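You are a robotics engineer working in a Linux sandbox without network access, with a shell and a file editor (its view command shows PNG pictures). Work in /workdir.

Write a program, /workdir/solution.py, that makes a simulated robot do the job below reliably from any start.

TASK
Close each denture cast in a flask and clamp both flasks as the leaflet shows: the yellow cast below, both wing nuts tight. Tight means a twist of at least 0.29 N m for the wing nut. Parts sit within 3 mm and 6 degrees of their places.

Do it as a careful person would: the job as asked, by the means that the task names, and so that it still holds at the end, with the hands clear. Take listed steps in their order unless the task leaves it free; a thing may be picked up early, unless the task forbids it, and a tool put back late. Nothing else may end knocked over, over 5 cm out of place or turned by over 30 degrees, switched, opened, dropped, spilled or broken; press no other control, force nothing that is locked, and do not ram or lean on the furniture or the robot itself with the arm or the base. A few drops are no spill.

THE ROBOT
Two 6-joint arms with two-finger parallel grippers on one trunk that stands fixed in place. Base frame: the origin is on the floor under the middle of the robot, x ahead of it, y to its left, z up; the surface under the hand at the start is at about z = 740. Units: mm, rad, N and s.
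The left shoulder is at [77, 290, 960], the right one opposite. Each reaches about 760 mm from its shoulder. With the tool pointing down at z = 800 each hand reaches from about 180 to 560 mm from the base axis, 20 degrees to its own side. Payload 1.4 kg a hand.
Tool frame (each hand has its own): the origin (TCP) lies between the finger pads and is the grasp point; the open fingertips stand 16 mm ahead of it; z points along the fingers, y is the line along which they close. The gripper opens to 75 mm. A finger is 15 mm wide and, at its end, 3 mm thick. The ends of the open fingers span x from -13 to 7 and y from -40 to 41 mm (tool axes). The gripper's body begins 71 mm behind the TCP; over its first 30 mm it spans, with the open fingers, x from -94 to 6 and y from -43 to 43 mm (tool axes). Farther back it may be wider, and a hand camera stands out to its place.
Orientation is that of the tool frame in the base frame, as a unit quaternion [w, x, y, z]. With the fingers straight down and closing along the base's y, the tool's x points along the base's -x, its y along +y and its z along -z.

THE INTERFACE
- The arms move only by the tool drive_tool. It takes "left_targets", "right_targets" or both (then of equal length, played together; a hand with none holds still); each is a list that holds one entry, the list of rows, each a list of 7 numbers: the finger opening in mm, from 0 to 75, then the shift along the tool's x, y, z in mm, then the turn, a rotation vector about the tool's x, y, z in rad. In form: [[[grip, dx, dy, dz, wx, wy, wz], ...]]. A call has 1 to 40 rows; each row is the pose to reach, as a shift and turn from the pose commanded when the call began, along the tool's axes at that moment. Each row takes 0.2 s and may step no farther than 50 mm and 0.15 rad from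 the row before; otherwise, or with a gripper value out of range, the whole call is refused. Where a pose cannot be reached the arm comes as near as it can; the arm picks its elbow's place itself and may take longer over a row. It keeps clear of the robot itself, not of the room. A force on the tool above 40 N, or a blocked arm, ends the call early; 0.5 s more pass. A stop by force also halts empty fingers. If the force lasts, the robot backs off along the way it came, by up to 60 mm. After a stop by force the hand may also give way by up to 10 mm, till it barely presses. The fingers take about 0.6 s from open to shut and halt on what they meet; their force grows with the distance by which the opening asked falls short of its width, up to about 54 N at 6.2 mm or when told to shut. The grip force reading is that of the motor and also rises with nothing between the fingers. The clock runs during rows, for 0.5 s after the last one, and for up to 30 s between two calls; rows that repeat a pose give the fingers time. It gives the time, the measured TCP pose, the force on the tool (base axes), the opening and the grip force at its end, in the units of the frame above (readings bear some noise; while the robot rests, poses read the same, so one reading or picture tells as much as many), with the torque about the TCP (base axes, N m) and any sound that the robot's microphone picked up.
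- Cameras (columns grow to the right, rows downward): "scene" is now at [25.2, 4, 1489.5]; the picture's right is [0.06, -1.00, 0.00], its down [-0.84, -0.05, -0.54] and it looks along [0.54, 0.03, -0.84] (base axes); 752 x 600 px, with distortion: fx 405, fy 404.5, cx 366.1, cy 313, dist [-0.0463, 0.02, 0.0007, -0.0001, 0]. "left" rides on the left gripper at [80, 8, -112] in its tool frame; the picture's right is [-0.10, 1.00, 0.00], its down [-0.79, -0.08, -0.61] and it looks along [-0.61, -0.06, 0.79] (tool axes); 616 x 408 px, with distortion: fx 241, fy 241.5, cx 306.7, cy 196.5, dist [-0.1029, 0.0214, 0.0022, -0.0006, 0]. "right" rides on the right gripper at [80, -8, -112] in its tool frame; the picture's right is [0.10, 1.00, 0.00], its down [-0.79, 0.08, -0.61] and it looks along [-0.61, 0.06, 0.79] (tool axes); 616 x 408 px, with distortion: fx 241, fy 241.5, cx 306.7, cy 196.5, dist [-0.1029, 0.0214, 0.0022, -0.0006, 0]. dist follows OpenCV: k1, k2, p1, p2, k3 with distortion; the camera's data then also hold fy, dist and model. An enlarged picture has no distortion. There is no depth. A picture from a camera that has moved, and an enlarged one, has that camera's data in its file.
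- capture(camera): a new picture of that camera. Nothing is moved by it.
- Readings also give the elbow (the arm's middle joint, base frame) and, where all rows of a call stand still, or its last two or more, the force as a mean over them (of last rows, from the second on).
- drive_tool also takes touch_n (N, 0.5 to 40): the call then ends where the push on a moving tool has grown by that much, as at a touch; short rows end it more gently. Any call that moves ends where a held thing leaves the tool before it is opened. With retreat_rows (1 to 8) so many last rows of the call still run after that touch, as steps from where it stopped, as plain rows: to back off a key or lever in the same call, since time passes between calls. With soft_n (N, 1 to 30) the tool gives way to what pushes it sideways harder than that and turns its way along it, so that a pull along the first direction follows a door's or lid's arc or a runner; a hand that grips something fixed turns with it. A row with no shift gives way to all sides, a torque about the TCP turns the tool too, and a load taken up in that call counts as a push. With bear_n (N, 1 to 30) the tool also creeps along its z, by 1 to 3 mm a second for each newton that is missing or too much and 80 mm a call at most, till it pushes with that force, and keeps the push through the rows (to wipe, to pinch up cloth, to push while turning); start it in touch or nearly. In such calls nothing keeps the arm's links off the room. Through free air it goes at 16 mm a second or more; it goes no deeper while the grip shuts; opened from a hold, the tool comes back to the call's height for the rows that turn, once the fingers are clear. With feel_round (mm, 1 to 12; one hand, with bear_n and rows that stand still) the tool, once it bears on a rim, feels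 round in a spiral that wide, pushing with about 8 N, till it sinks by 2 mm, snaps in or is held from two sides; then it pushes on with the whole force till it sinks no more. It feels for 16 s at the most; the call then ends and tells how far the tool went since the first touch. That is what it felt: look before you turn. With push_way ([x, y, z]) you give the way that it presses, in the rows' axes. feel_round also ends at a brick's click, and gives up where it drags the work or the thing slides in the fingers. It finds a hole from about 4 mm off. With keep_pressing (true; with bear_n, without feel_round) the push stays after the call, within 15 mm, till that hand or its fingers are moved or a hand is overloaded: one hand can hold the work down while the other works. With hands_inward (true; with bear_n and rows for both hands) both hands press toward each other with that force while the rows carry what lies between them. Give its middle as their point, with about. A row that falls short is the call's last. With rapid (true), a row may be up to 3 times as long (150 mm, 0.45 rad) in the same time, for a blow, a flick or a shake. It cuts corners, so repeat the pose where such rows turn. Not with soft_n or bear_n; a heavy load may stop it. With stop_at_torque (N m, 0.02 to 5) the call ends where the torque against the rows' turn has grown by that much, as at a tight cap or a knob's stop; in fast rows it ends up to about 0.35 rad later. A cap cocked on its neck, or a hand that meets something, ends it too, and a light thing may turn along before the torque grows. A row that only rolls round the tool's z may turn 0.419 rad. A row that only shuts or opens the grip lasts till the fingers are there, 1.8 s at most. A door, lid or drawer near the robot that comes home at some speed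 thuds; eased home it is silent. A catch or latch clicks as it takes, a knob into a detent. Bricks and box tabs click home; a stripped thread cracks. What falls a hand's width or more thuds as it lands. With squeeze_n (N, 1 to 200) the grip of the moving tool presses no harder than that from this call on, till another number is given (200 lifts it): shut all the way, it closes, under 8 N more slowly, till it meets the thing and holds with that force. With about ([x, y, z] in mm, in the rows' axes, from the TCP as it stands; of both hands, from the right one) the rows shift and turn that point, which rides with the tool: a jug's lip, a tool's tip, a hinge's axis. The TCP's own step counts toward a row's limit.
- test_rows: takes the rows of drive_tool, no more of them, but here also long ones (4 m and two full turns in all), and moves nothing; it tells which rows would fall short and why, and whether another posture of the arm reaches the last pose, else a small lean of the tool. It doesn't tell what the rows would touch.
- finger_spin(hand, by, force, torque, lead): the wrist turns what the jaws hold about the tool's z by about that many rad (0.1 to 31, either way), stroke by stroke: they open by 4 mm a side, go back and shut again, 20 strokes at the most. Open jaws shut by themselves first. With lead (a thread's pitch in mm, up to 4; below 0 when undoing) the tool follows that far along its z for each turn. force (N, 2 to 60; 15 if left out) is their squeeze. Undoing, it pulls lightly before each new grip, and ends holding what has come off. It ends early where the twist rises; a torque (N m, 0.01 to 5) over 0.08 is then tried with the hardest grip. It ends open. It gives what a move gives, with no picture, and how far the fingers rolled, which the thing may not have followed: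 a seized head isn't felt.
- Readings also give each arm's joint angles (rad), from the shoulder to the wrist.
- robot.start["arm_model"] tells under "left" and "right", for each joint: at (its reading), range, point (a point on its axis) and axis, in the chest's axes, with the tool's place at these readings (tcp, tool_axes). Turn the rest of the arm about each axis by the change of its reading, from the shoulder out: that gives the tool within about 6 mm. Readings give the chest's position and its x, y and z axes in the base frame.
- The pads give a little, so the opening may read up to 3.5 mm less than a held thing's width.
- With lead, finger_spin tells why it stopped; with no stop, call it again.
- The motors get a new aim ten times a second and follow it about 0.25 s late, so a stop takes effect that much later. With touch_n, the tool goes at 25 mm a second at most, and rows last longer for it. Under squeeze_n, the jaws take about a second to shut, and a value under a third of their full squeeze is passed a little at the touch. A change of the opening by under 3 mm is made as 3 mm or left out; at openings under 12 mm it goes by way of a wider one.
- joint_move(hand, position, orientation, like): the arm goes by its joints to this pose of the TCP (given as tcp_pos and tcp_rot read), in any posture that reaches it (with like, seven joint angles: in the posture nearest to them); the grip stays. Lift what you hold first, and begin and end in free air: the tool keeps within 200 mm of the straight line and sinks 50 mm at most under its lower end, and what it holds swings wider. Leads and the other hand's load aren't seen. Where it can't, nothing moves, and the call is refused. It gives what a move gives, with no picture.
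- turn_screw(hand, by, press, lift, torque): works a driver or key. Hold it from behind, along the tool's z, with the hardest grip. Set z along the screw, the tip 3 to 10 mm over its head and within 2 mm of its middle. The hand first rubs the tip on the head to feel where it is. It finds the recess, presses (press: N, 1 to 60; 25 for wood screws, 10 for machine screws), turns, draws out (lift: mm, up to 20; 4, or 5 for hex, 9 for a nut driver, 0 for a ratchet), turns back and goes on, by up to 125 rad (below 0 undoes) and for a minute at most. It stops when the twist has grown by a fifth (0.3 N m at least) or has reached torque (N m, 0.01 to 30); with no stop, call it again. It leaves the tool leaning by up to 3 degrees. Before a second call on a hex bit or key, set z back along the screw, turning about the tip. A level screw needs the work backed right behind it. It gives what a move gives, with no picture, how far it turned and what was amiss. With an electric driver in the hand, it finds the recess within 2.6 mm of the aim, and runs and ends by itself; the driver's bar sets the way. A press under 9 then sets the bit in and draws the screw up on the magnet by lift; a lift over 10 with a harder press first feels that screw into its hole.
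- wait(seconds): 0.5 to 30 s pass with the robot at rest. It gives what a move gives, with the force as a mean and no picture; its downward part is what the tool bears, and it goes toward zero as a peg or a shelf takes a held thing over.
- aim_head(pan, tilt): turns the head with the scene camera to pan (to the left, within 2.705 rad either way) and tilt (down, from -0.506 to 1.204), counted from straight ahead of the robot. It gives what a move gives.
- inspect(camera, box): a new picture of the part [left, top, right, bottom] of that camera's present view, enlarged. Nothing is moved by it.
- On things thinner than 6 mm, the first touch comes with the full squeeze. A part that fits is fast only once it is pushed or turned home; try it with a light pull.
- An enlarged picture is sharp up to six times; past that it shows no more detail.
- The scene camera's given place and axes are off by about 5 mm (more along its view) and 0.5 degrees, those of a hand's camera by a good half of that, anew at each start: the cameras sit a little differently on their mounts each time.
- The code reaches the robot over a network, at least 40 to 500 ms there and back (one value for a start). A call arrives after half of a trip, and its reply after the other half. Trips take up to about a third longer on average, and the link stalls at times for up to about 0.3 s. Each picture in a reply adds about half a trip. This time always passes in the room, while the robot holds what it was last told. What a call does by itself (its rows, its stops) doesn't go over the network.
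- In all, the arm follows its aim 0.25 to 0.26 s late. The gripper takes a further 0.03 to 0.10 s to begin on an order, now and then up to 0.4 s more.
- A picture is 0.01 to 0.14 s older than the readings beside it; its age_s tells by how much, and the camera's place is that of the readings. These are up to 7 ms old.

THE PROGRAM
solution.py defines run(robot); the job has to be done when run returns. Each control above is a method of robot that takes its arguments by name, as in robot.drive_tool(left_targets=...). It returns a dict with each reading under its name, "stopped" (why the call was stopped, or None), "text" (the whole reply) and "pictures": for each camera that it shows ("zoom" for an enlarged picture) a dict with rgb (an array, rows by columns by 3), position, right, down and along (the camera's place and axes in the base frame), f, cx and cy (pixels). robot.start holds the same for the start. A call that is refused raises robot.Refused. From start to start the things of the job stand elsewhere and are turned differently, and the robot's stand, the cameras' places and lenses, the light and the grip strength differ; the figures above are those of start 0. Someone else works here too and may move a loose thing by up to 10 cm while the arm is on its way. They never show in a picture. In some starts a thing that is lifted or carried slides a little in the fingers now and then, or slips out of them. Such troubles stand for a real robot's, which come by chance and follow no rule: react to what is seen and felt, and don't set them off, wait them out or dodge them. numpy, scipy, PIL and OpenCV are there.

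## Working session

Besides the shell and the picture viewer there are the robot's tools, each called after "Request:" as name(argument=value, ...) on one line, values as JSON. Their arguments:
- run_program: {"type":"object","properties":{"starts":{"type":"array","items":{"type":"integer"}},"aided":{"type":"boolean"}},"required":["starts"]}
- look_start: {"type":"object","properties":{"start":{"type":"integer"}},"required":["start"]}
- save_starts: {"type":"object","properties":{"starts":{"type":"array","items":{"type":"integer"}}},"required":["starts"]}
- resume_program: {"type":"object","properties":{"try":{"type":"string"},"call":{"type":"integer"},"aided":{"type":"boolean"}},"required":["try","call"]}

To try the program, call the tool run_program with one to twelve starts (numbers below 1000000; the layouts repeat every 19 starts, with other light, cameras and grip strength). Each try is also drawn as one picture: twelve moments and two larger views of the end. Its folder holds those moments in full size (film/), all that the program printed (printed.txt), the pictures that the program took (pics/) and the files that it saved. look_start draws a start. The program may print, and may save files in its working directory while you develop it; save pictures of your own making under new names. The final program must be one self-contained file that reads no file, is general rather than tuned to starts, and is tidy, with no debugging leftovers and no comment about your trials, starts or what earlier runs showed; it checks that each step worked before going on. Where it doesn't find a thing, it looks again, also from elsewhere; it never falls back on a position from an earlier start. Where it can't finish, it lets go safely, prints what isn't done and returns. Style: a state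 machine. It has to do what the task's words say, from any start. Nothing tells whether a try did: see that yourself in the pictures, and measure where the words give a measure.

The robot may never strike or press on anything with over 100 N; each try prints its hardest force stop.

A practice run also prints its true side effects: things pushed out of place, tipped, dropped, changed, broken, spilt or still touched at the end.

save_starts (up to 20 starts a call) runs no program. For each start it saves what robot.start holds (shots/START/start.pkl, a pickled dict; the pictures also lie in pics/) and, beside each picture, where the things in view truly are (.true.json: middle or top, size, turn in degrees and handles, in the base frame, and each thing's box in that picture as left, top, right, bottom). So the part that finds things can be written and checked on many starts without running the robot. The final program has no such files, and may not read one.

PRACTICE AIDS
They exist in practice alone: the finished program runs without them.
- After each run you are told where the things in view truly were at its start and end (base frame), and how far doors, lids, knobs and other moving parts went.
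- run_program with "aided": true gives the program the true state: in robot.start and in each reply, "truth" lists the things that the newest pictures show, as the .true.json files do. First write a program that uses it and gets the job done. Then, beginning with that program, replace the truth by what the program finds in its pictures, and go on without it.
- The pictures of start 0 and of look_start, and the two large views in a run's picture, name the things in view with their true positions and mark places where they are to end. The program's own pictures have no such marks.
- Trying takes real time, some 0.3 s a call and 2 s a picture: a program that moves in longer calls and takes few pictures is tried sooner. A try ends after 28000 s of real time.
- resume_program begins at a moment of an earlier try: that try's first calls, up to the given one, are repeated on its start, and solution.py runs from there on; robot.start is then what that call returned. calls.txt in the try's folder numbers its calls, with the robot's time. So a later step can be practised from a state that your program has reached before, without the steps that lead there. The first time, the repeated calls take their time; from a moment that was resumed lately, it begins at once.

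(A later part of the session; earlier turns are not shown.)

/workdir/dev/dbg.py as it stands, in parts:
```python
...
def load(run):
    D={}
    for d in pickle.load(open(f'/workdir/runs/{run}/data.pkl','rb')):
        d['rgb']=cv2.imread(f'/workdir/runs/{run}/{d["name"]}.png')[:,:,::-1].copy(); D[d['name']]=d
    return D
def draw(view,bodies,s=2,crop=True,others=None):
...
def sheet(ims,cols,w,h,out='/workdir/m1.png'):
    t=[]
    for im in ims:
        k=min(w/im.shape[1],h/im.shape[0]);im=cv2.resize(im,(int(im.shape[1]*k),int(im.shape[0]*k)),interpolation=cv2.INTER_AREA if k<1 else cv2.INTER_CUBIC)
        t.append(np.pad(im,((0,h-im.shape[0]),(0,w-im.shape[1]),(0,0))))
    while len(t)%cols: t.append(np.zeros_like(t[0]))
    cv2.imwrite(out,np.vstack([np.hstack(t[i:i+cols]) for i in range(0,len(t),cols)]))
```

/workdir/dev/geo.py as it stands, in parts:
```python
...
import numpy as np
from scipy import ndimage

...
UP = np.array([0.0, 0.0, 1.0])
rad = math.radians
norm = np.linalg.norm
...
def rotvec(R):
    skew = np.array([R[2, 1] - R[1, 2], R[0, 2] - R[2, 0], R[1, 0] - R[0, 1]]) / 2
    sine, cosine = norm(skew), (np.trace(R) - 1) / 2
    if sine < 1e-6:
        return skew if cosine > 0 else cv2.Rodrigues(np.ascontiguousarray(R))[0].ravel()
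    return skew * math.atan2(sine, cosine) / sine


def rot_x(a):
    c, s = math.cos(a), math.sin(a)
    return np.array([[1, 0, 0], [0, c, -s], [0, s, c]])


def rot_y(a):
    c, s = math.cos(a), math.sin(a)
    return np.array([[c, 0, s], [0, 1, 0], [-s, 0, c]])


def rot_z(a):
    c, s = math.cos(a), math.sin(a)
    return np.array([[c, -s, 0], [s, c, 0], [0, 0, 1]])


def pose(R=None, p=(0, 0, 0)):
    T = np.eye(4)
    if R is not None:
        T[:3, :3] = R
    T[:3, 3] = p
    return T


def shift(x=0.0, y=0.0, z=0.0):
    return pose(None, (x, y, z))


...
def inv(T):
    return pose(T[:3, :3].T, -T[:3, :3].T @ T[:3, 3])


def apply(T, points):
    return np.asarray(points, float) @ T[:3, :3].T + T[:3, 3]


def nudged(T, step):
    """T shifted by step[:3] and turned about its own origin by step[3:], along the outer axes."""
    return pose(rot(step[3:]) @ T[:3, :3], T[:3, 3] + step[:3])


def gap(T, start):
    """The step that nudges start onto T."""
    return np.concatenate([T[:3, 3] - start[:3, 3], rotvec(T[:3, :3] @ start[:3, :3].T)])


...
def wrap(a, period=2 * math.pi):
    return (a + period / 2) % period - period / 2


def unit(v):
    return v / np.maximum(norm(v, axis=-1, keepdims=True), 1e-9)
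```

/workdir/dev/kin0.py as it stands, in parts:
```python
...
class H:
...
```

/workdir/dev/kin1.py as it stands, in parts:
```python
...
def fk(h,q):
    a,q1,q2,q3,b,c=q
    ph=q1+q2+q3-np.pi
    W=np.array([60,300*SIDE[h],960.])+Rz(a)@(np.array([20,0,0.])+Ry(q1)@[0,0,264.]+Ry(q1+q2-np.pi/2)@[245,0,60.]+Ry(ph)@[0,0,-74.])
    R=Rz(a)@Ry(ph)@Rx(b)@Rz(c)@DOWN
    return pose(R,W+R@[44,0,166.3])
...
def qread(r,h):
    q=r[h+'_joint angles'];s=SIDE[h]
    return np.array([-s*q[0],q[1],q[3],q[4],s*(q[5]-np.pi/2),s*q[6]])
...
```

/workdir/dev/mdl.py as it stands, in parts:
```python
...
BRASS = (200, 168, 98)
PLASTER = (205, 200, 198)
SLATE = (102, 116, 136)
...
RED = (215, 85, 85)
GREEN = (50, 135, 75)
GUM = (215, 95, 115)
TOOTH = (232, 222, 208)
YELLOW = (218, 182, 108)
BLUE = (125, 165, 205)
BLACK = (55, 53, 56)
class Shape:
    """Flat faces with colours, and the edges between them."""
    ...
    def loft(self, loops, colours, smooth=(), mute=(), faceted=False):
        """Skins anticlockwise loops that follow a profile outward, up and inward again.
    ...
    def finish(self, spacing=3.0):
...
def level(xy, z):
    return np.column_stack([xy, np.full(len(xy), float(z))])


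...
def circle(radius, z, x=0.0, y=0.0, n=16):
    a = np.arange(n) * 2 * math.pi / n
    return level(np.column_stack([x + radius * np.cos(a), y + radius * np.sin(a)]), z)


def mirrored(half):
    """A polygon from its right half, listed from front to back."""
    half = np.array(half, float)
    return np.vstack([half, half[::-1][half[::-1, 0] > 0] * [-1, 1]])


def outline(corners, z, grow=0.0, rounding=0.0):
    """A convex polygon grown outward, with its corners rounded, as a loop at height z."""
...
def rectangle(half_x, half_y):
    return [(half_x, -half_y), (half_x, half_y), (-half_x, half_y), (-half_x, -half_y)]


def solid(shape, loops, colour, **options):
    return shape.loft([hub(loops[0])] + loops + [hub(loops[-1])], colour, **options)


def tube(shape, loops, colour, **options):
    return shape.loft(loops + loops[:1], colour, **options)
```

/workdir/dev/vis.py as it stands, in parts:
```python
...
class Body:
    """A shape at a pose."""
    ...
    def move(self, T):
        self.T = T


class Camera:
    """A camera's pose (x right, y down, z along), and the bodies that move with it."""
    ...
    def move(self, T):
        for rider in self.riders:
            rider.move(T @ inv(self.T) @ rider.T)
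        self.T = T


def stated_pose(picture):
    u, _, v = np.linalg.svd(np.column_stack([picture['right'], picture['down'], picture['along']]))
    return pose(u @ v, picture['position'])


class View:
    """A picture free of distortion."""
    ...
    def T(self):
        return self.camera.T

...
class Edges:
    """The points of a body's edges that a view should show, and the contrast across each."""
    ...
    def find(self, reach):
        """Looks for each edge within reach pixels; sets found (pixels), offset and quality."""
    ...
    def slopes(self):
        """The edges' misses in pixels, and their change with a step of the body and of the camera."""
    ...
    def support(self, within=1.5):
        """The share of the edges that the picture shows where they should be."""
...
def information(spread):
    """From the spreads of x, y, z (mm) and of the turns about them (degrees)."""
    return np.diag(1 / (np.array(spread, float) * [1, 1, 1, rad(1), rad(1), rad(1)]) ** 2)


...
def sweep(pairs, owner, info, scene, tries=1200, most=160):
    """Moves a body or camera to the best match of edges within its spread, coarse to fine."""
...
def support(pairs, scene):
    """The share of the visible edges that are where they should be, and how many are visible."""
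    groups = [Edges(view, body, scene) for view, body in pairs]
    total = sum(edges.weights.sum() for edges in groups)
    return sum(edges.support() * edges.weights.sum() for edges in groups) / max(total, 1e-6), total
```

View /workdir/m1.png

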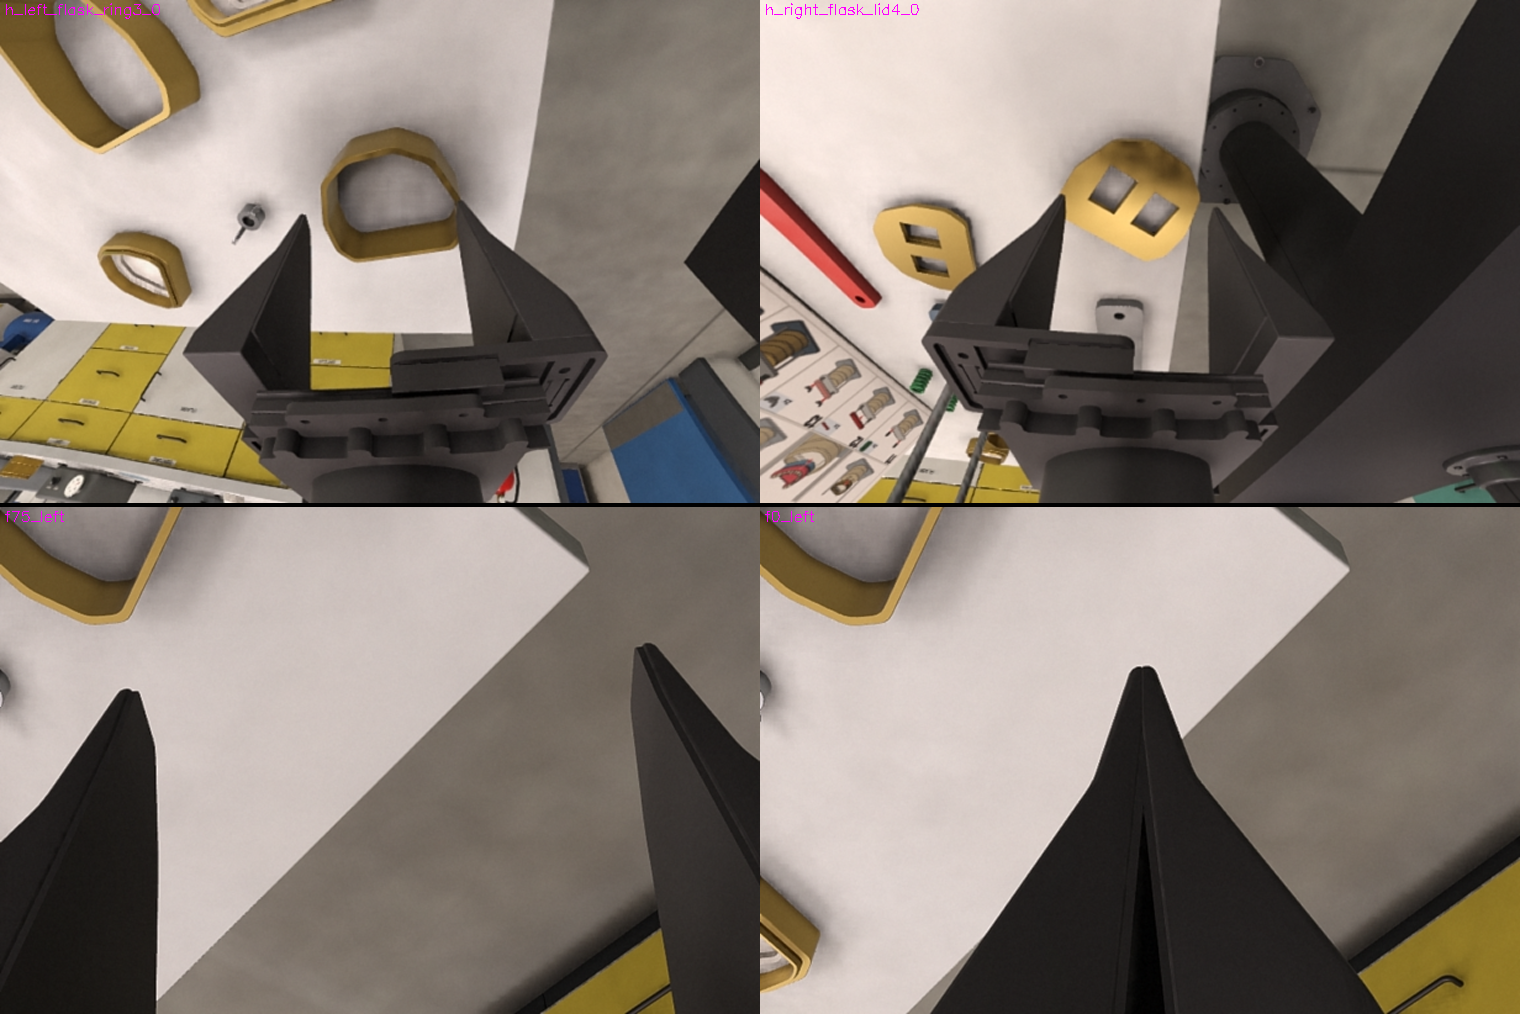

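```bash
cd /workdir; cat dev/fit2.py; python3 - <<'E'
import pickle,sys
sys.path.insert(0,'dev')
from dbg import *
import kin1
np.set_printoptions(linewidth=200,suppress=True,precision=4)
for s in (1,4,9):
    D=load('009_start%d'%s)
    for n in('f75_left','f0_left','f75_right','f0_right'):
        d=D[n];h=d['cam'];r=d['reading']
        q=kin1.qread(r,h);T=kin1.fk(h,q)
        M=inv(T)@stated_pose(d)
        print(s,n,r[h+'_opening'],M[:3,3],rotvec(M[:3,:3]),T[:3,3]-r[h+'_tcp_pos'],d['rgb'].shape)
E
```

```text
from dbg import *
from par import *
import json,sys
R=pickle.load(open('R.pkl','rb'))
for r in R:
    for v in r['views'].values(): v.rgb=v.rgb.astype(np.float32)
p=dict(P0);P00=dict(P0)
fixed={'b_c','b_cz','b_fl','b_gap','b_dy','cs','l_hc'}
names=[n for n in p if n not in fixed]
for it in range(int(sys.argv[1])):
    S=shapes(p);dE={}
    for j,n in enumerate(names):
        h=.002 if n[0]=='t' and n[1].isdigit() else .02
        q=dict(p);q[n]+=h;S2=shapes(q)
        for k in S:
            d=(S2[k].edges-S[k].edges)/h
            if abs(d).max()>1e-6: dE.setdefault(k,[]).append((j,d))
    owners=[o for r in R for o in r['priors']];slot={o:np.arange(6*i,6*i+6) for i,o in enumerate(owners)};N=6*len(owners)
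    G=[]
    for r in R:
        for b in r['bodies']: b.shape=S[b.kind]
        for v,b in r['pairs']:
            e=Edges(v,b,r['bodies'],500)
            if len(e)>3: e.find(6 if it<2 and len(sys.argv)<3 else 3);G.append(e)
    H=np.zeros((N+len(names),)*2);g=np.zeros(len(H));stat={}
    for r in R:
        for o,(T,info) in r['priors'].items(): H[np.ix_(slot[o],slot[o])]+=info;g[slot[o]]+=info@gap(o.T,T)
    for j,n in enumerate(names):
        s=(.05 if n[0]=='t' and n[1].isdigit() else 1.)**-2;H[N+j,N+j]+=s;g[N+j]+=s*(p[n]-P00[n])
    for e in G:
        m,Jb,Jc=e.slopes();w=.3*e.quality*e.weights/(1+(m/(2 if it<2 and len(sys.argv)<3 else 1))**2)*(1 if e.view.f>450 else .3);sh=e.body.shape;ie=sh.on_edge[e.index];t=sh.at[e.index][:,None]
        pull=Jb[:,:3]@e.body.T[:3,:3];Js=np.stack([((d[ie,0]*(1-t)+d[ie,1]*t)*pull).sum(1) for j,d in dE[e.body.kind]],1)
        J=np.hstack([Jb,Jc,Js]);ix=np.concatenate([slot[e.body],slot[e.view.camera],[N+j for j,d in dE[e.body.kind]]])
        H[np.ix_(ix,ix)]+=J.T@(w[:,None]*J);g[ix]+=J.T@(w*m)
        a=stat.setdefault(e.body.kind,np.zeros(2));a+=[(e.quality*np.exp(-.5*(m/1.5)**2))@e.weights,e.weights.sum()]
    st=-np.linalg.solve(H,g)
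    for o in owners: o.move(nudged(o.T,st[slot[o]]))
    for j,n in enumerate(names): p[n]+=1.3*st[N+j]
    if it%3==0: print(it,{k:round(float(a[0]/a[1]),2) for k,a in stat.items()})
print(' '.join(f'{n}={p[n]:.2f}' for n in names))
json.dump({k:round(float(v),3) for k,v in p.items()},open('P.json','w'))
S=shapes(p)
for r in R:
    for b in r['bodies']: b.shape=S[b.kind]
    for v in r['views'].values(): v.rgb=v.rgb.astype(np.uint8)
pickle.dump(R,open('R.pkl','wb'))
1 f75_left 75.0 [  79.3811    7.992  -111.5723] [-0.4994 -0.5461  1.6009] [-0.0575 -0.076   0.1779] (411, 616, 3)
1 f0_left 0.0 [  79.3138    7.553  -111.8201] [-0.5009 -0.548   1.6013] [-0.5821  0.1111 -0.12  ] (411, 616, 3)
1 f75_right 75.0 [  80.0975   -7.0458 -110.8508] [-0.5349 -0.4815  1.4155] [-0.3018 -0.022   0.0851] (411, 616, 3)
1 f0_right 0.0 [  80.2269   -7.047  -110.975 ] [-0.5344 -0.4811  1.4149] [-0.1256 -0.1858  0.0426] (411, 616, 3)
4 f75_left 75.1 [  79.9726    8.5983 -111.6437] [-0.4958 -0.5489  1.6016] [-0.1723  0.2881 -0.1011] (411, 616, 3)
4 f0_left 0.0 [  79.7534    8.5932 -111.4491] [-0.498  -0.5495  1.6002] [-0.4618  0.0021 -0.0157] (411, 616, 3)
4 f75_right 75.1 [  80.7333   -7.4556 -111.0011] [-0.5336 -0.4813  1.4154] [-0.0211 -0.3753  0.1592] (411, 616, 3)
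4 f0_right 0.0 [  80.7259   -7.75   -110.8883] [-0.5352 -0.4813  1.415 ] [-0.0771 -0.2172  0.2572] (411, 616, 3)
9 f75_left 75.0 [  80.666     7.1407 -112.2121] [-0.498  -0.5488  1.5988] [0.1506 0.0999 0.1848] (411, 616, 3)
9 f0_left 0.0 [  80.3529    6.918  -111.3108] [-0.495  -0.5481  1.6006] [-0.081  -0.0029  0.406 ] (411, 616, 3)
9 f75_right 75.0 [  79.0587   -8.5427 -110.7888] [-0.5346 -0.4852  1.4133] [-0.1681  0.3492 -0.1289] (411, 616, 3)
9 f0_right 0.0 [  79.1485   -8.365  -110.7889] [-0.5342 -0.4854  1.415 ] [-0.2284  0.2851 -0.1286] (411, 616, 3)
```

```bash
cd /workdir/dev; cat > ffit.py <<'E'
from dbg import *
import kin1
np.set_printoptions(linewidth=200,suppress=True,precision=2)
p=dict(b0=-5,f0=6,t0=1.8,z1=14.5,b1=-7,f1=7,t1=2.6,z2=-8,b2=-25,f2=7,t2=6,b3=-50,f3=7,t3=22,u0=1.8,u1=2.6,u2=5,u3=10)
def finger(p,k):
    L=[]
    for i,z in((3,-38),(2,p['z2']),(1,p['z1']),(0,16)):
        b,f,t,u=[p[c+str(i)] for c in'bftu']
        L.append(level(np.array([(b,0),(f,0),(f,k*t),(b,k*u)][::k]),z))
    return solid(Shape(),L,BLACK,smooth=range(9)).finish(1.5)
V=[]
for s in (1,4,9):
    D=load('009_start%d'%s)
    for h in('left','right'):
        ds=[D['f75_'+h],D['f0_'+h]]
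        Ms=[inv(kin1.fk(h,kin1.qread(d['reading'],h)))@stated_pose(d) for d in ds]
        c=Camera(nudged(Ms[0],gap(Ms[1],Ms[0])/2))
        V.append((c,c.T,[(View(d,c),o) for d,o in zip(ds,(75,0))]))
info=information([1.7,1.7,1.7,.2,.2,.2]);names=list(p);P0=dict(p)
for it in range(16):
    S={k:finger(p,k) for k in(1,-1)}
    dE={k:[(finger({**p,n:p[n]+.01},k).edges-S[k].edges)/.01 for n in names] for k in S}
    N=6*len(V);H=np.zeros((N+len(names),)*2);g=np.zeros(len(H));ims=[];su=[]
    for i,(c,T0,vs) in enumerate(V):
        sl=np.arange(6*i,6*i+6);H[np.ix_(sl,sl)]+=info;g[sl]+=info@gap(c.T,T0)
        for v,o in vs:
            bs=[Body(k,S[k],shift(y=k*o/2)) for k in S]
            if it==0 and o==75: sweep([(v,b) for b in bs],c,info,bs)
            for b in bs:
                e=Edges(v,b,bs);e.find(12 if it<5 else 6 if it<10 else 3);m,Jb,Jc=e.slopes();w=.3*e.quality*e.weights/(1+(m/(5 if it<5 else 2 if it<10 else 1))**2)
                ie=b.shape.on_edge[e.index];t=b.shape.at[e.index][:,None]
                J=np.hstack([Jc,np.stack([((d[ie,0]*(1-t)+d[ie,1]*t)*Jb[:,:3]).sum(1) for d in dE[b.kind]],1)]);ix=np.r_[sl,N+np.arange(len(names))]
                H[np.ix_(ix,ix)]+=J.T@(w[:,None]*J);g[ix]+=J.T@(w*m);su.append(e.support())
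            if it==15: ims.append(draw(v,bs,1,False))
    for j,n in enumerate(names): H[N+j,N+j]+=.2;g[N+j]+=.2*(p[n]-P0[n])
    st=-np.linalg.solve(H,g)
    for i,(c,_,_) in enumerate(V): c.move(nudged(c.T,st[6*i:6*i+6]))
    for j,n in enumerate(names): p[n]+=st[N+j]
    if it%3==0: print(np.mean(su))
print({k:round(float(v),1) for k,v in p.items()})
for c,T0,_ in V: print(gap(c.T,T0)*[1,1,1,57,57,57])
sheet(ims[:6],3,560,380)
E
python3 ffit.py
```

```text
0.40869752534256937
0.7622606523258385
0.7655428895870854
0.7766481715287846
0.7838285670241033
0.7888079338300017
{'b0': -5.0, 'f0': 4.7, 't0': 1.8, 'z1': 13.3, 'b1': -9.9, 'f1': 7.0, 't1': 1.7, 'z2': -14.1, 'b2': -28.8, 'f2': 7.6, 't2': 6.3, 'b3': -46.3, 'f3': 4.1, 't3': 18.8, 'u0': 1.8, 'u1': 2.6, 'u2': 5.0, 'u3': 10.6}
[ 1.03 -1.43  2.57  0.05  0.05  0.15]
[-1.45 -1.07 -2.26  0.04 -0.06  0.07]
[-0.14 -0.62  3.77  0.    0.09  0.02]
[ 3.1   0.97 -2.   -0.04 -0.01  0.13]
[ 2.62  1.07  2.81 -0.11  0.11 -0.11]
[-1.29 -0.91 -0.94  0.03 -0.    0.05]
```

View /workdir/m1.png

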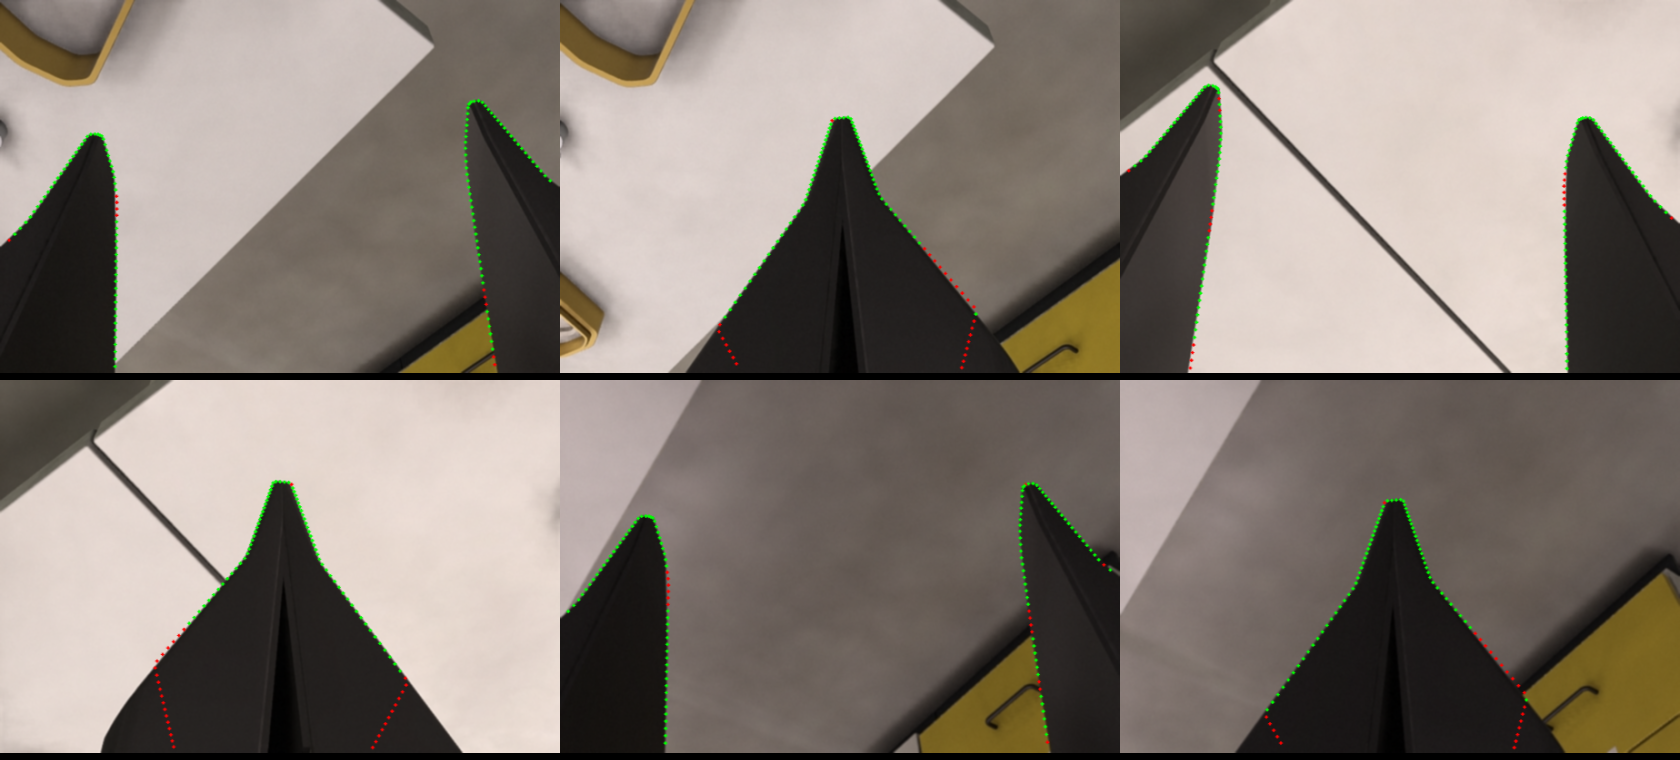

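```bash
cd /workdir/dev; python3 - <<'E'
import pickle
s=pickle.load(open('/workdir/shots/0/start.pkl','rb'))
print(s['arm_model']['left']); print([k for k in s]); print(s['text'][:1500])
E
cat > parts.py <<'E'
from mdl import *
# Each part stands on z = 0.  The flask's flat back faces +y, and the posts stand on the x axis.

FLASK = mirrored([(15.9, -43.7), (35.8, -30.8), (47.7, 0.1), (47.7, 26.5), (38.1, 40.8)])
CAST = mirrored([(0, -31.8), (20.3, -24.2), (32.9, 11.3), (25.3, 26.1)])
POSTS = (-68.0, 68.0)
POST_TOP = 196.0


def flask(z, grow=0.0):
    return outline(FLASK, z, grow, 8.7)


def clamp_shape():
    shape = solid(Shape(), [outline(rectangle(85.8, 55.5), z, 0, 11.2) for z in (0, 13.4)], SLATE)
    shape.loft([flask(13.4, 6.2), flask(17.4, 6.2), flask(17.4, 3.6), flask(14.1, 0.9), flask(13.4, 0.9)], SLATE)
    for x in POSTS:
        solid(shape, [circle(4.85, 13.4, x), circle(4.85, 192.3, x), circle(4.1, 192.3, x), circle(4.1, 195.6, x)],
              STEEL, mute=(3,))
    return shape.finish()


def bottom_shape():
    loops = [flask(0), flask(21.8), flask(21.8, -4.1), flask(26.7, -5.8), flask(26.7, -7.1), flask(13, -7.1)]
    return solid(Shape(), loops, [BRASS] * 6 + [PLASTER]).finish()


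def ring_shape():
    return tube(Shape(), [flask(0), flask(31.8), flask(31.8, -3.75), flask(0, -3.75)], BRASS).finish()


def lid_shape():
    window = np.clip(flask(0)[:, :2], (-29, -16), (29, 16))
    shape = tube(Shape(), [flask(0, -4.6), flask(5.2, -3.9), flask(5.2), flask(10.5), level(window, 10.5),
                           level(window, 5.2)], BRASS)
    return solid(shape, [outline(rectangle(7, 16), z) for z in (5.2, 10.5)], BRASS).finish()


def bar_shape(width, height, rounding, colour):
    shape = solid(Shape(), [outline(rectangle(83, width / 2), z, 0, rounding) for z in (0, height)], colour)
    for x in POSTS:
        shape.loft([circle(r, height + 0.05, x) for r in (6.7, 5.7, 0)], [colour, tuple(0.35 * np.array(colour))])
    return shape.finish()


def spring_shape():
    loops = [circle(r, z) for r, z in ((8.6, 0), (10.1, 2), (10.1, 28), (8.6, 30), (8.1, 30), (6.6, 28), (6.6, 0))]
    colours = [GREEN] * 4 + [(30, 85, 48), (22, 55, 34), GREEN]
    return tube(Shape(), loops, colours, smooth=(0, 1, 2, 3, 4, 6)).finish(1.5)


def nut_shape():
    shape = tube(Shape(), [circle(9.9, 0), circle(9.9, 12.2), circle(5.25, 12.2), circle(5.25, 0)],
                 [STEEL, STEEL, (70, 70, 70), STEEL])
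    x, z = np.array([(9.5, 0.5), (17.2, 5.9), (23.7, 17), (22, 22.8), (15.4, 22.2), (8.7, 11.6)]).T
    for sign in (1, -1):
        solid(shape, [np.column_stack([sign * x, np.full(6, sign * y), z]) for y in (1.8, -1.8)], STEEL, smooth=(1, 2))
    return shape.finish(1.5)


def arch(t):
    """A point of the row of teeth, with the ways along and across it."""
    along = unit(np.array([25.2 * math.cos(t), 47 * math.sin(t), 0]))
    return np.array([25.2 * math.sin(t), 23.5 - 47 * math.cos(t), 0]), along, np.cross(UP, along)


def cast_shape(colour):
    shape = solid(Shape(), [outline(CAST, 0), outline(CAST, 10.2)], colour)
    section = circle(1, 0, n=10)
    gum = [point + np.outer(6.6 * section[:, 0], across) + np.outer(14.8 + 6.1 * section[:, 1], UP)
           for point, _, across in map(arch, np.linspace(-math.pi / 2, math.pi / 2, 15))]
    solid(shape, gum, GUM, smooth=range(2, 15))
    palate = np.array([arch(t)[0][:2] for t in np.linspace(-1.39, 1.39, 7)])
    solid(shape, [level(palate, 9.2), level(palate, 19.4)], GUM)
    teeth = [(0.15, 4.5, 2.3), (0.43, 4.5, 2.3), (0.63, 3.5, 4), (0.84, 3.5, 4), (1.03, 3.5, 4), (1.23, 4.5, 5.1),
             (1.43, 4.5, 5.1)]
    for t, length, width in teeth:
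        for point, along, across in (arch(t), arch(-t)):
            frame = pose(np.column_stack([length * along, width * across, 3.55 * UP]), point + 22.6 * UP)
            crown = [apply(frame, circle(r, z, n=8)) for r, z in ((0.85, -0.7), (1.04, 0), (0.9, 0.6), (0.5, 1))]
            solid(shape, crown, TOOTH, smooth=range(9))
    return shape.finish()


def finger_shape(sign):
    """A finger in the tool's frame, its pad on y = 0."""
    sections = [(-62, -90, 4, 24, 16), (-48, -66, 4, 24, 14), (-38, -46.3, 4.1, 18.8, 10.6), (-14.1, -28.8, 7.6, 6.3, 5),
                (13.3, -9.9, 7, 1.7, 2.6), (16, -5, 4.7, 1.8, 1.8)]
    loops = [level(np.array([(back, 0), (front, 0), (front, sign * thick), (back, sign * thin)][::sign]), z)
             for z, back, front, thick, thin in sections]
    return solid(Shape(), loops, BLACK, smooth=range(9)).finish(1.5)


SHAPES = {'clamp': clamp_shape(), 'bottom': bottom_shape(), 'ring': ring_shape(), 'lid': lid_shape(),
          'yellow cast': cast_shape(YELLOW), 'blue cast': cast_shape(BLUE), 'plate': bar_shape(48, 9.7, 10, STEEL),
          'yoke': bar_shape(25.8, 11.6, 8.5, RED), 'spring': spring_shape(), 'nut': nut_shape()}
FINGERS = {sign: finger_shape(sign) for sign in (1, -1)}


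E
python3 -c "
from parts import *
for k,s in SHAPES.items(): print(k,len(s.faces),len(s.points),s.low,s.high)"
```

```text
{'at': [0.52325, 0.23056, 0.0, 1.61129, 1.28526, 1.55456, 0.50632], 'range': [[-2.58309, 3.01942], [-1.53589, 2.05949], [0.0, 0.0], [0.03491, 3.05433], [-1.53589, 1.53589], [0.03491, 3.10669], [-2.05949, 2.05949]], 'point': [[60.0, 300.0, -40.9], [77.3, 290.0, 0.0], [77.3, 290.0, 0.0], [129.6, 259.8, 257.0], [348.0, 133.9, 249.2], [383.1, 113.6, 175.8], [349.1, 132.6, 139.9]], 'axis': [[0.0, 0.0, -1.0], [0.4996, 0.8662, 0.0], [0.0, 0.0, 0.0], [0.4996, 0.8662, 0.0], [0.4996, 0.8662, 0.0], [0.8661, -0.4996, 0.0144], [-0.0044, 0.0212, 0.9998]], 'slides': [False, False, False, False, False, False, False], 'tcp': [305.6, 130.6, 8.7], 'tool_axes': [[-0.9998, 0.0169, -0.0047], [0.017, 0.9996, -0.0211], [0.0044, -0.0212, -0.9998]]}
['stopped', 'text', 'time', 'left_tcp_pos', 'left_tcp_rot', 'left_ft_force', 'left_wrist_torque', 'left_opening', 'left_finger_force', 'left_joint angles', 'left_elbow', 'right_tcp_pos', 'right_tcp_rot', 'right_ft_force', 'right_wrist_torque', 'right_opening', 'right_finger_force', 'right_joint angles', 'right_elbow', 'chest position', 'chest axes', 'head pan, tilt', 'pictures', 'arm_model']
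time: 0.0
left_tcp_pos: [305.6, 130.4, 968.8]
left_tcp_rot: [0.003, 0.009, 1.0, -0.01]
left_ft_force: [-0.2, 0.2, -0.4]
left_wrist_torque: [0.0, -0.01, 0.01]
left_opening: 75.0
left_finger_force: 0.0
left_joint angles: [0.524, 0.23, 0.0, 1.611, 1.285, 1.555, 0.506]
left_elbow: [129.8, 259.9, 1217.0]
right_tcp_pos: [307.8, -121.7, 990.5]
right_tcp_rot: [-0.002, -0.009, 1.0, 0.011]
right_ft_force: [0.5, -0.1, 0.2]
right_wrist_torque: [0.01, 0.01, -0.02]
right_opening: 75.0
right_finger_force: 0.0
right_joint angles: [0.541, 0.264, 0.0, 1.485, 1.386, 1.55, 0.524]
right_elbow: [136.1, -254.0, 1214.8]
chest position: [-0.0, 0.2, 960.1]
chest axes: [[1.0, -0.0004, 0.0], [0.0004, 1.0, 0.0], [0.0, 0.0, 1.0]]
head pan, tilt: [0.056, 1.004]
clamp 316 3002 [-85.8 -55.5   0. ] [ 85.8  55.5 195.6]
bottom 210 1074 [-47.7 -43.7   0. ] [47.7 40.8 26.7]
ring 120 1108 [-47.7 -43.7   0. ] [47.7 40.8 31.8]
lid 192 928 [-47.7 -43.7   0. ] [47.7 40.8 10.5]
yellow cast 762 1914 [-32.9 -31.8   0. ] [32.9  26.1  26.15]
blue cast 762 1914 [-32.9 -31.8   0. ] [32.9  26.1  26.15]
plate 100 364 [-83. -24.   0.] [83.   24.    9.75]
yoke 100 340 [-83.  -12.9   0. ] [83.   12.9  11.65]
spring 112 992 [-10.1 -10.1   0. ] [10.1 10.1 30. ]
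nut 100 656 [-23.7  -9.9   0. ] [23.7  9.9 22.8]
```

```bash
cd /workdir/dev; sed -i '1s/.*/from parts import */' vis.py; cat > arm.py <<'E'
from vis import *
# ---------------------------------------------------------------- arms

DOWN = np.diag([-1.0, 1.0, -1.0])
WRIST_TO_TCP = np.array([44.0, 0.0, 166.3])
LOWEST = np.array([-2.3, -1.3, 0.45, -1.535, -1.535, -2.058])
HIGHEST = np.array([2.3, 2.05, 3.05, 1.535, 1.535, 2.058])
STIFFNESS = np.array([80.0, 80.0, 80.0, 10.0, 10.0, 10.0])
FRICTION = np.array([7.5, 27.0, 19.0, 19.0, 20.0, 16.0]) / 1000
# Spreads of an arm's errors: its joints' zeros, its base, its tool, and what changes with posture.
ARM_ERRORS = np.array([0.022] * 6 + [4.5] * 3 + [0.012] * 3 + [1.0] * 3 + [0.004] * 3 + [1.3, 1.3, 0.8] + [0.003] * 3)


def links(side, q):
    """Where shoulder, elbow, forearm's end and wrist are, and the tool's pose."""
    swing, pitch = rot_z(q[0]), rot_y(q[1] + q[2] + q[3] - math.pi)
    shoulder = np.array([60.0, 300.0 * side, 960.0]) + 20 * swing[:, 0]
    elbow = shoulder + swing @ rot_y(q[1]) @ (0, 0, 264)
    forearm = elbow + swing @ rot_y(q[1] + q[2] - math.pi / 2) @ (245, 0, 60)
    wrist = forearm - 74 * swing @ pitch[:, 2]
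    R = swing @ pitch @ rot_x(q[4]) @ rot_z(q[5]) @ DOWN
    return np.array([shoulder, elbow, forearm, wrist]), pose(R, wrist + R @ WRIST_TO_TCP)


def forward(side, q):
    return links(side, q)[1]


def inverse(side, T):
    """The joint angles for a tool pose, or None if it is too far."""
    x, y, z = T[:3, 3] - T[:3, :3] @ WRIST_TO_TCP - (60, 300 * side, 960)
    swing = math.atan2(y, x)
    M = rot_z(-swing) @ T[:3, :3] @ DOWN
    pitch = math.atan2(M[0, 2], M[2, 2])
    r, z = math.hypot(x, y) - 20 + 74 * math.sin(pitch), z + 74 * math.cos(pitch)
    upper, lower = 264, math.hypot(245, 60)
    cosine = (r * r + z * z - upper ** 2 - lower ** 2) / (2 * upper * lower)
    if abs(cosine) > 1:
        return None
    bend = math.acos(cosine)
    lean = math.atan2(r, z) - math.atan2(lower * math.sin(bend), upper + lower * cosine)
    elbow = bend + math.atan2(60, 245)
    return np.array([swing, lean, elbow, wrap(pitch + math.pi - lean - elbow), math.asin(np.clip(-M[1, 2], -1, 1)),
                     math.atan2(M[1, 0], M[1, 1])])


def jacobian(side, q):
    T = forward(side, q)
    return np.column_stack([gap(forward(side, q + step), T) for step in 1e-5 * np.eye(6)]) / 1e-5


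def leeway(q):
    """How far the joints are from their limits, with room left to overcome friction."""
    return -9.0 if q is None else float((np.minimum(q - LOWEST, HIGHEST - q) - FRICTION).min())


class Arm:
    """An arm's readings, what is known of its errors and friction, and what it holds."""

    def __init__(self, name, start):
        self.name, self.side = name, 1 if name == 'left' else -1
        self.errors, self.doubt = np.zeros(len(ARM_ERRORS)), np.diag(ARM_ERRORS ** 2)
        self.q = None
        self.read(start)
        self.aim, self.grip = self.q.copy(), 75.0
        self.mount = inv(forward(self.side, self.q)) @ stated_pose(start['pictures'][name])
        self.friction, self.sag = FRICTION.copy(), np.zeros(6)
        self.held, self.hold = None, None

    def read(self, reply):
        angles = reply[self.name + '_joint angles']
        q = np.array([-self.side * angles[0], angles[1], angles[3], angles[4],
                      self.side * (angles[5] - math.pi / 2), self.side * angles[6]])
        J = jacobian(self.side, q)[:3]
        miss = reply[self.name + '_tcp_pos'] - forward(self.side, q)[:3, 3]
        q += J.T @ np.linalg.solve(J @ J.T + 2e4 * np.eye(3), miss)
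        if self.q is not None:
            travel = norm(q - self.q)
            keep = np.ones(len(ARM_ERRORS))
            keep[18:] = math.exp(-travel / 1.5 - 0.05 * min(travel / 0.01, 1))
            self.errors *= keep
            self.doubt = self.doubt * np.outer(keep, keep) + np.diag((1 - keep ** 2) * ARM_ERRORS ** 2)
        self.q, self.opening = q, reply[self.name + '_opening']
        self.force = np.array(reply[self.name + '_ft_force'])
        self.torque = np.array(reply[self.name + '_wrist_torque'])

    def frames(self, errors):
        base = shift(60, 300 * self.side, 960)
        return nudged(base, errors[6:12]) @ inv(base), nudged(np.eye(4), errors[12:18])

    def tool(self, q=None, errors=None):
        """Where the tool truly is at these readings."""
        errors = self.errors if errors is None else errors
        base, tip = self.frames(errors)
        return nudged(base @ forward(self.side, (self.q if q is None else q) + errors[:6]) @ tip, errors[18:])

    def joints(self, T):
        """The readings at which the tool truly has this pose, or None."""
        base, tip = self.frames(self.errors)
        q = inverse(self.side, inv(base) @ nudged(T, -self.errors[18:]) @ inv(tip))
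        return None if q is None else q - self.errors[:6]

    def camera(self):
        """The hand camera's pose, its covariance, and how it depends on the arm's errors."""
        T = self.tool() @ self.mount
        J = np.column_stack([gap(self.tool(errors=self.errors + step) @ self.mount, T) / step.sum()
                             for step in np.diag(0.01 * ARM_ERRORS)])
        return T, J @ self.doubt @ J.T, J

    def learn(self, T, covariance):
        """Takes in the camera's pose as fitted to a picture, with camera() as the prior."""
        _, before, J = self.camera()
        gain = self.doubt @ J.T @ np.linalg.inv(before)
        for _ in range(2):
            self.errors += gain @ gap(T, self.tool() @ self.mount)
        self.doubt -= gain @ (before - covariance) @ gain.T

    def aims(self, path):
        """The commands that make the joints follow a path of readings in spite of friction."""
        path = np.array(path)
        steps = np.diff(np.vstack([self.q, path]), axis=0)
        moving = (abs(steps) > 1e-5) & (abs(steps).sum(0) > 4e-4)
        return np.clip(path + self.sag + self.friction * np.sign(steps) * moving, LOWEST, HIGHEST)


class Stopped(Exception):
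    """A move ended early."""


class Drive:
    """Sends joint paths to the robot as rows."""

    def __init__(self, robot):
        self.robot = robot
        self.arms = [Arm(name, robot.start) for name in ('left', 'right')]
        for arm in self.arms:
            self.anchor(arm)

    def note(self, reply):
        for arm in self.arms:
            arm.read(reply)
        return reply

    def anchor(self, arm):
        """Makes the commanded pose known, by commanding the pose that the arm has."""
        arm.aim = np.clip(arm.q + arm.sag, LOWEST, HIGHEST)
        T = forward(arm.side, arm.aim)
        self.note(self.robot.joint_move(hand=arm.name, position=T[:3, 3].tolist(),
                                        orientation=np.roll(Rotation.from_matrix(T[:3, :3]).as_quat(), 1).tolist()))

    def send(self, aims, **options):
        """Plays the commands {arm: joint angles}, one a row, or more rows where a step is too long."""
        arms = list(aims)
        count = max(len(aims[arm]) for arm in arms)
        last, steps = np.array([arm.aim for arm in arms]), []
        for k in range(count):
            goal = np.array([aims[arm][min(k, len(aims[arm]) - 1)] for arm in arms])
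            gaps = np.array([gap(forward(arm.side, a), forward(arm.side, b)) for arm, a, b in zip(arms, goal, last)])
            n = 1 + int(max(norm(gaps[:, :3], axis=1).max() / 44, norm(gaps[:, 3:], axis=1).max() / 0.12))
            steps += list(np.linspace(last, goal, n + 1)[1:])
            last = goal
        while steps:
            origins = [inv(forward(arm.side, arm.aim)) for arm in arms]
            rows = []
            while steps and len(rows) < 40 and not (rows and norm(np.array(rows[-1])[:, 4:], axis=1).max() > 1.8):
                last = steps.pop(0)
                rows.append([[float(arm.grip), *gap(origin @ forward(arm.side, q), np.eye(4)).tolist()]
                             for arm, origin, q in zip(arms, origins, last)])
            targets = {arm.name + '_targets': [[row[k] for row in rows]] for k, arm in enumerate(arms)}
            reply = self.note(self.robot.drive_tool(**targets, **options))
            for arm, q in zip(arms, last):
                arm.aim = q
            if reply['stopped']:
                for arm in arms:
                    self.anchor(arm)
                raise Stopped(reply['stopped'])


E
sed -i 's/^from scipy import ndimage/from scipy import ndimage\nfrom scipy.spatial.transform import Rotation/' geo.py
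cat > mk.sh <<'E'
#!/bin/bash
# usage: mk.sh a.py b.py ... : concatenate into solution.py
cat "$@" | grep -v '^from \(geo\|mdl\|parts\|vis\|arm\|room\|see\|plan\|act\|job\) import' > /workdir/solution.py
E
cat > e5.py <<'E'
from arm import *
import pickle
def tl(p,yaw=0,pitch=0,roll=0): return pose(rot_z(rad(yaw))@rot_y(-rad(pitch))@rot_z(rad(roll))@DOWN,p)
def run(robot):
    np.set_printoptions(linewidth=200,suppress=True,precision=1)
    d=Drive(robot);rng=np.random.default_rng(1);log=[]
    def step(arm,path,tag,hold=0):
        q0=arm.q.copy();a=arm.aims(path);d.send({arm:list(a)+[a[-1]]*hold})
        log.append((arm.name,tag,q0,np.array(path),a,arm.q.copy(),arm.force,arm.torque))
        print(tag,'err',(arm.q-path[-1])*1000,'lag',(arm.aim-arm.q)*1000,'mm',gap(arm.tool(),arm.tool(path[-1]))[:3])
    def go(arm,q,tag):
        n=2+int(abs(q-arm.q).max()/.08);s=np.linspace(0,1,n+1)[1:];s=s*s*(3-2*s)
        step(arm,arm.q+np.outer(s,q-arm.q),tag)
    for arm in d.arms:
        print('anchor',(arm.aim-arm.q)*1000)
        go(arm,np.array([1.1*arm.side,0,1.65,1.45,0,0]),'park')
    for arm in d.arms:
        for k in range(4):
            while True:
                T=tl([rng.uniform(280,450),arm.side*rng.uniform(230,400),rng.uniform(840,930)],0,rng.uniform(0,15),rng.uniform(-90,90));q=arm.joints(T)
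                if leeway(q)>.1: break
            go(arm,q,'far');step(arm,[q],'fix');step(arm,[q],'fix')
            if k==0:
                for w in(1,5):
                    d.note(robot.wait(seconds=w));print('wait',(arm.q-q)*1000)
            for j in range(3):
                T=nudged(T,rng.normal(size=6)*[1.5,1.5,1,.004,.004,.004]);q=arm.joints(T)
                step(arm,[q],'small');step(arm,[q],'fix')
            for j in range(2):
                path=[arm.joints(shift(z=-z)@T) for z in(3,6,9,12)];T=shift(z=-12)@T
                step(arm,path,'down')
        go(arm,np.array([1.1*arm.side,0,1.65,1.45,0,0]),'park')
    pickle.dump(log,open('log.pkl','wb'))
    robot.capture(camera='scene')
E
./mk.sh geo.py mdl.py parts.py vis.py arm.py e5.py; cd ..; python3 -c "import solution"
```

```text
(no output)
```

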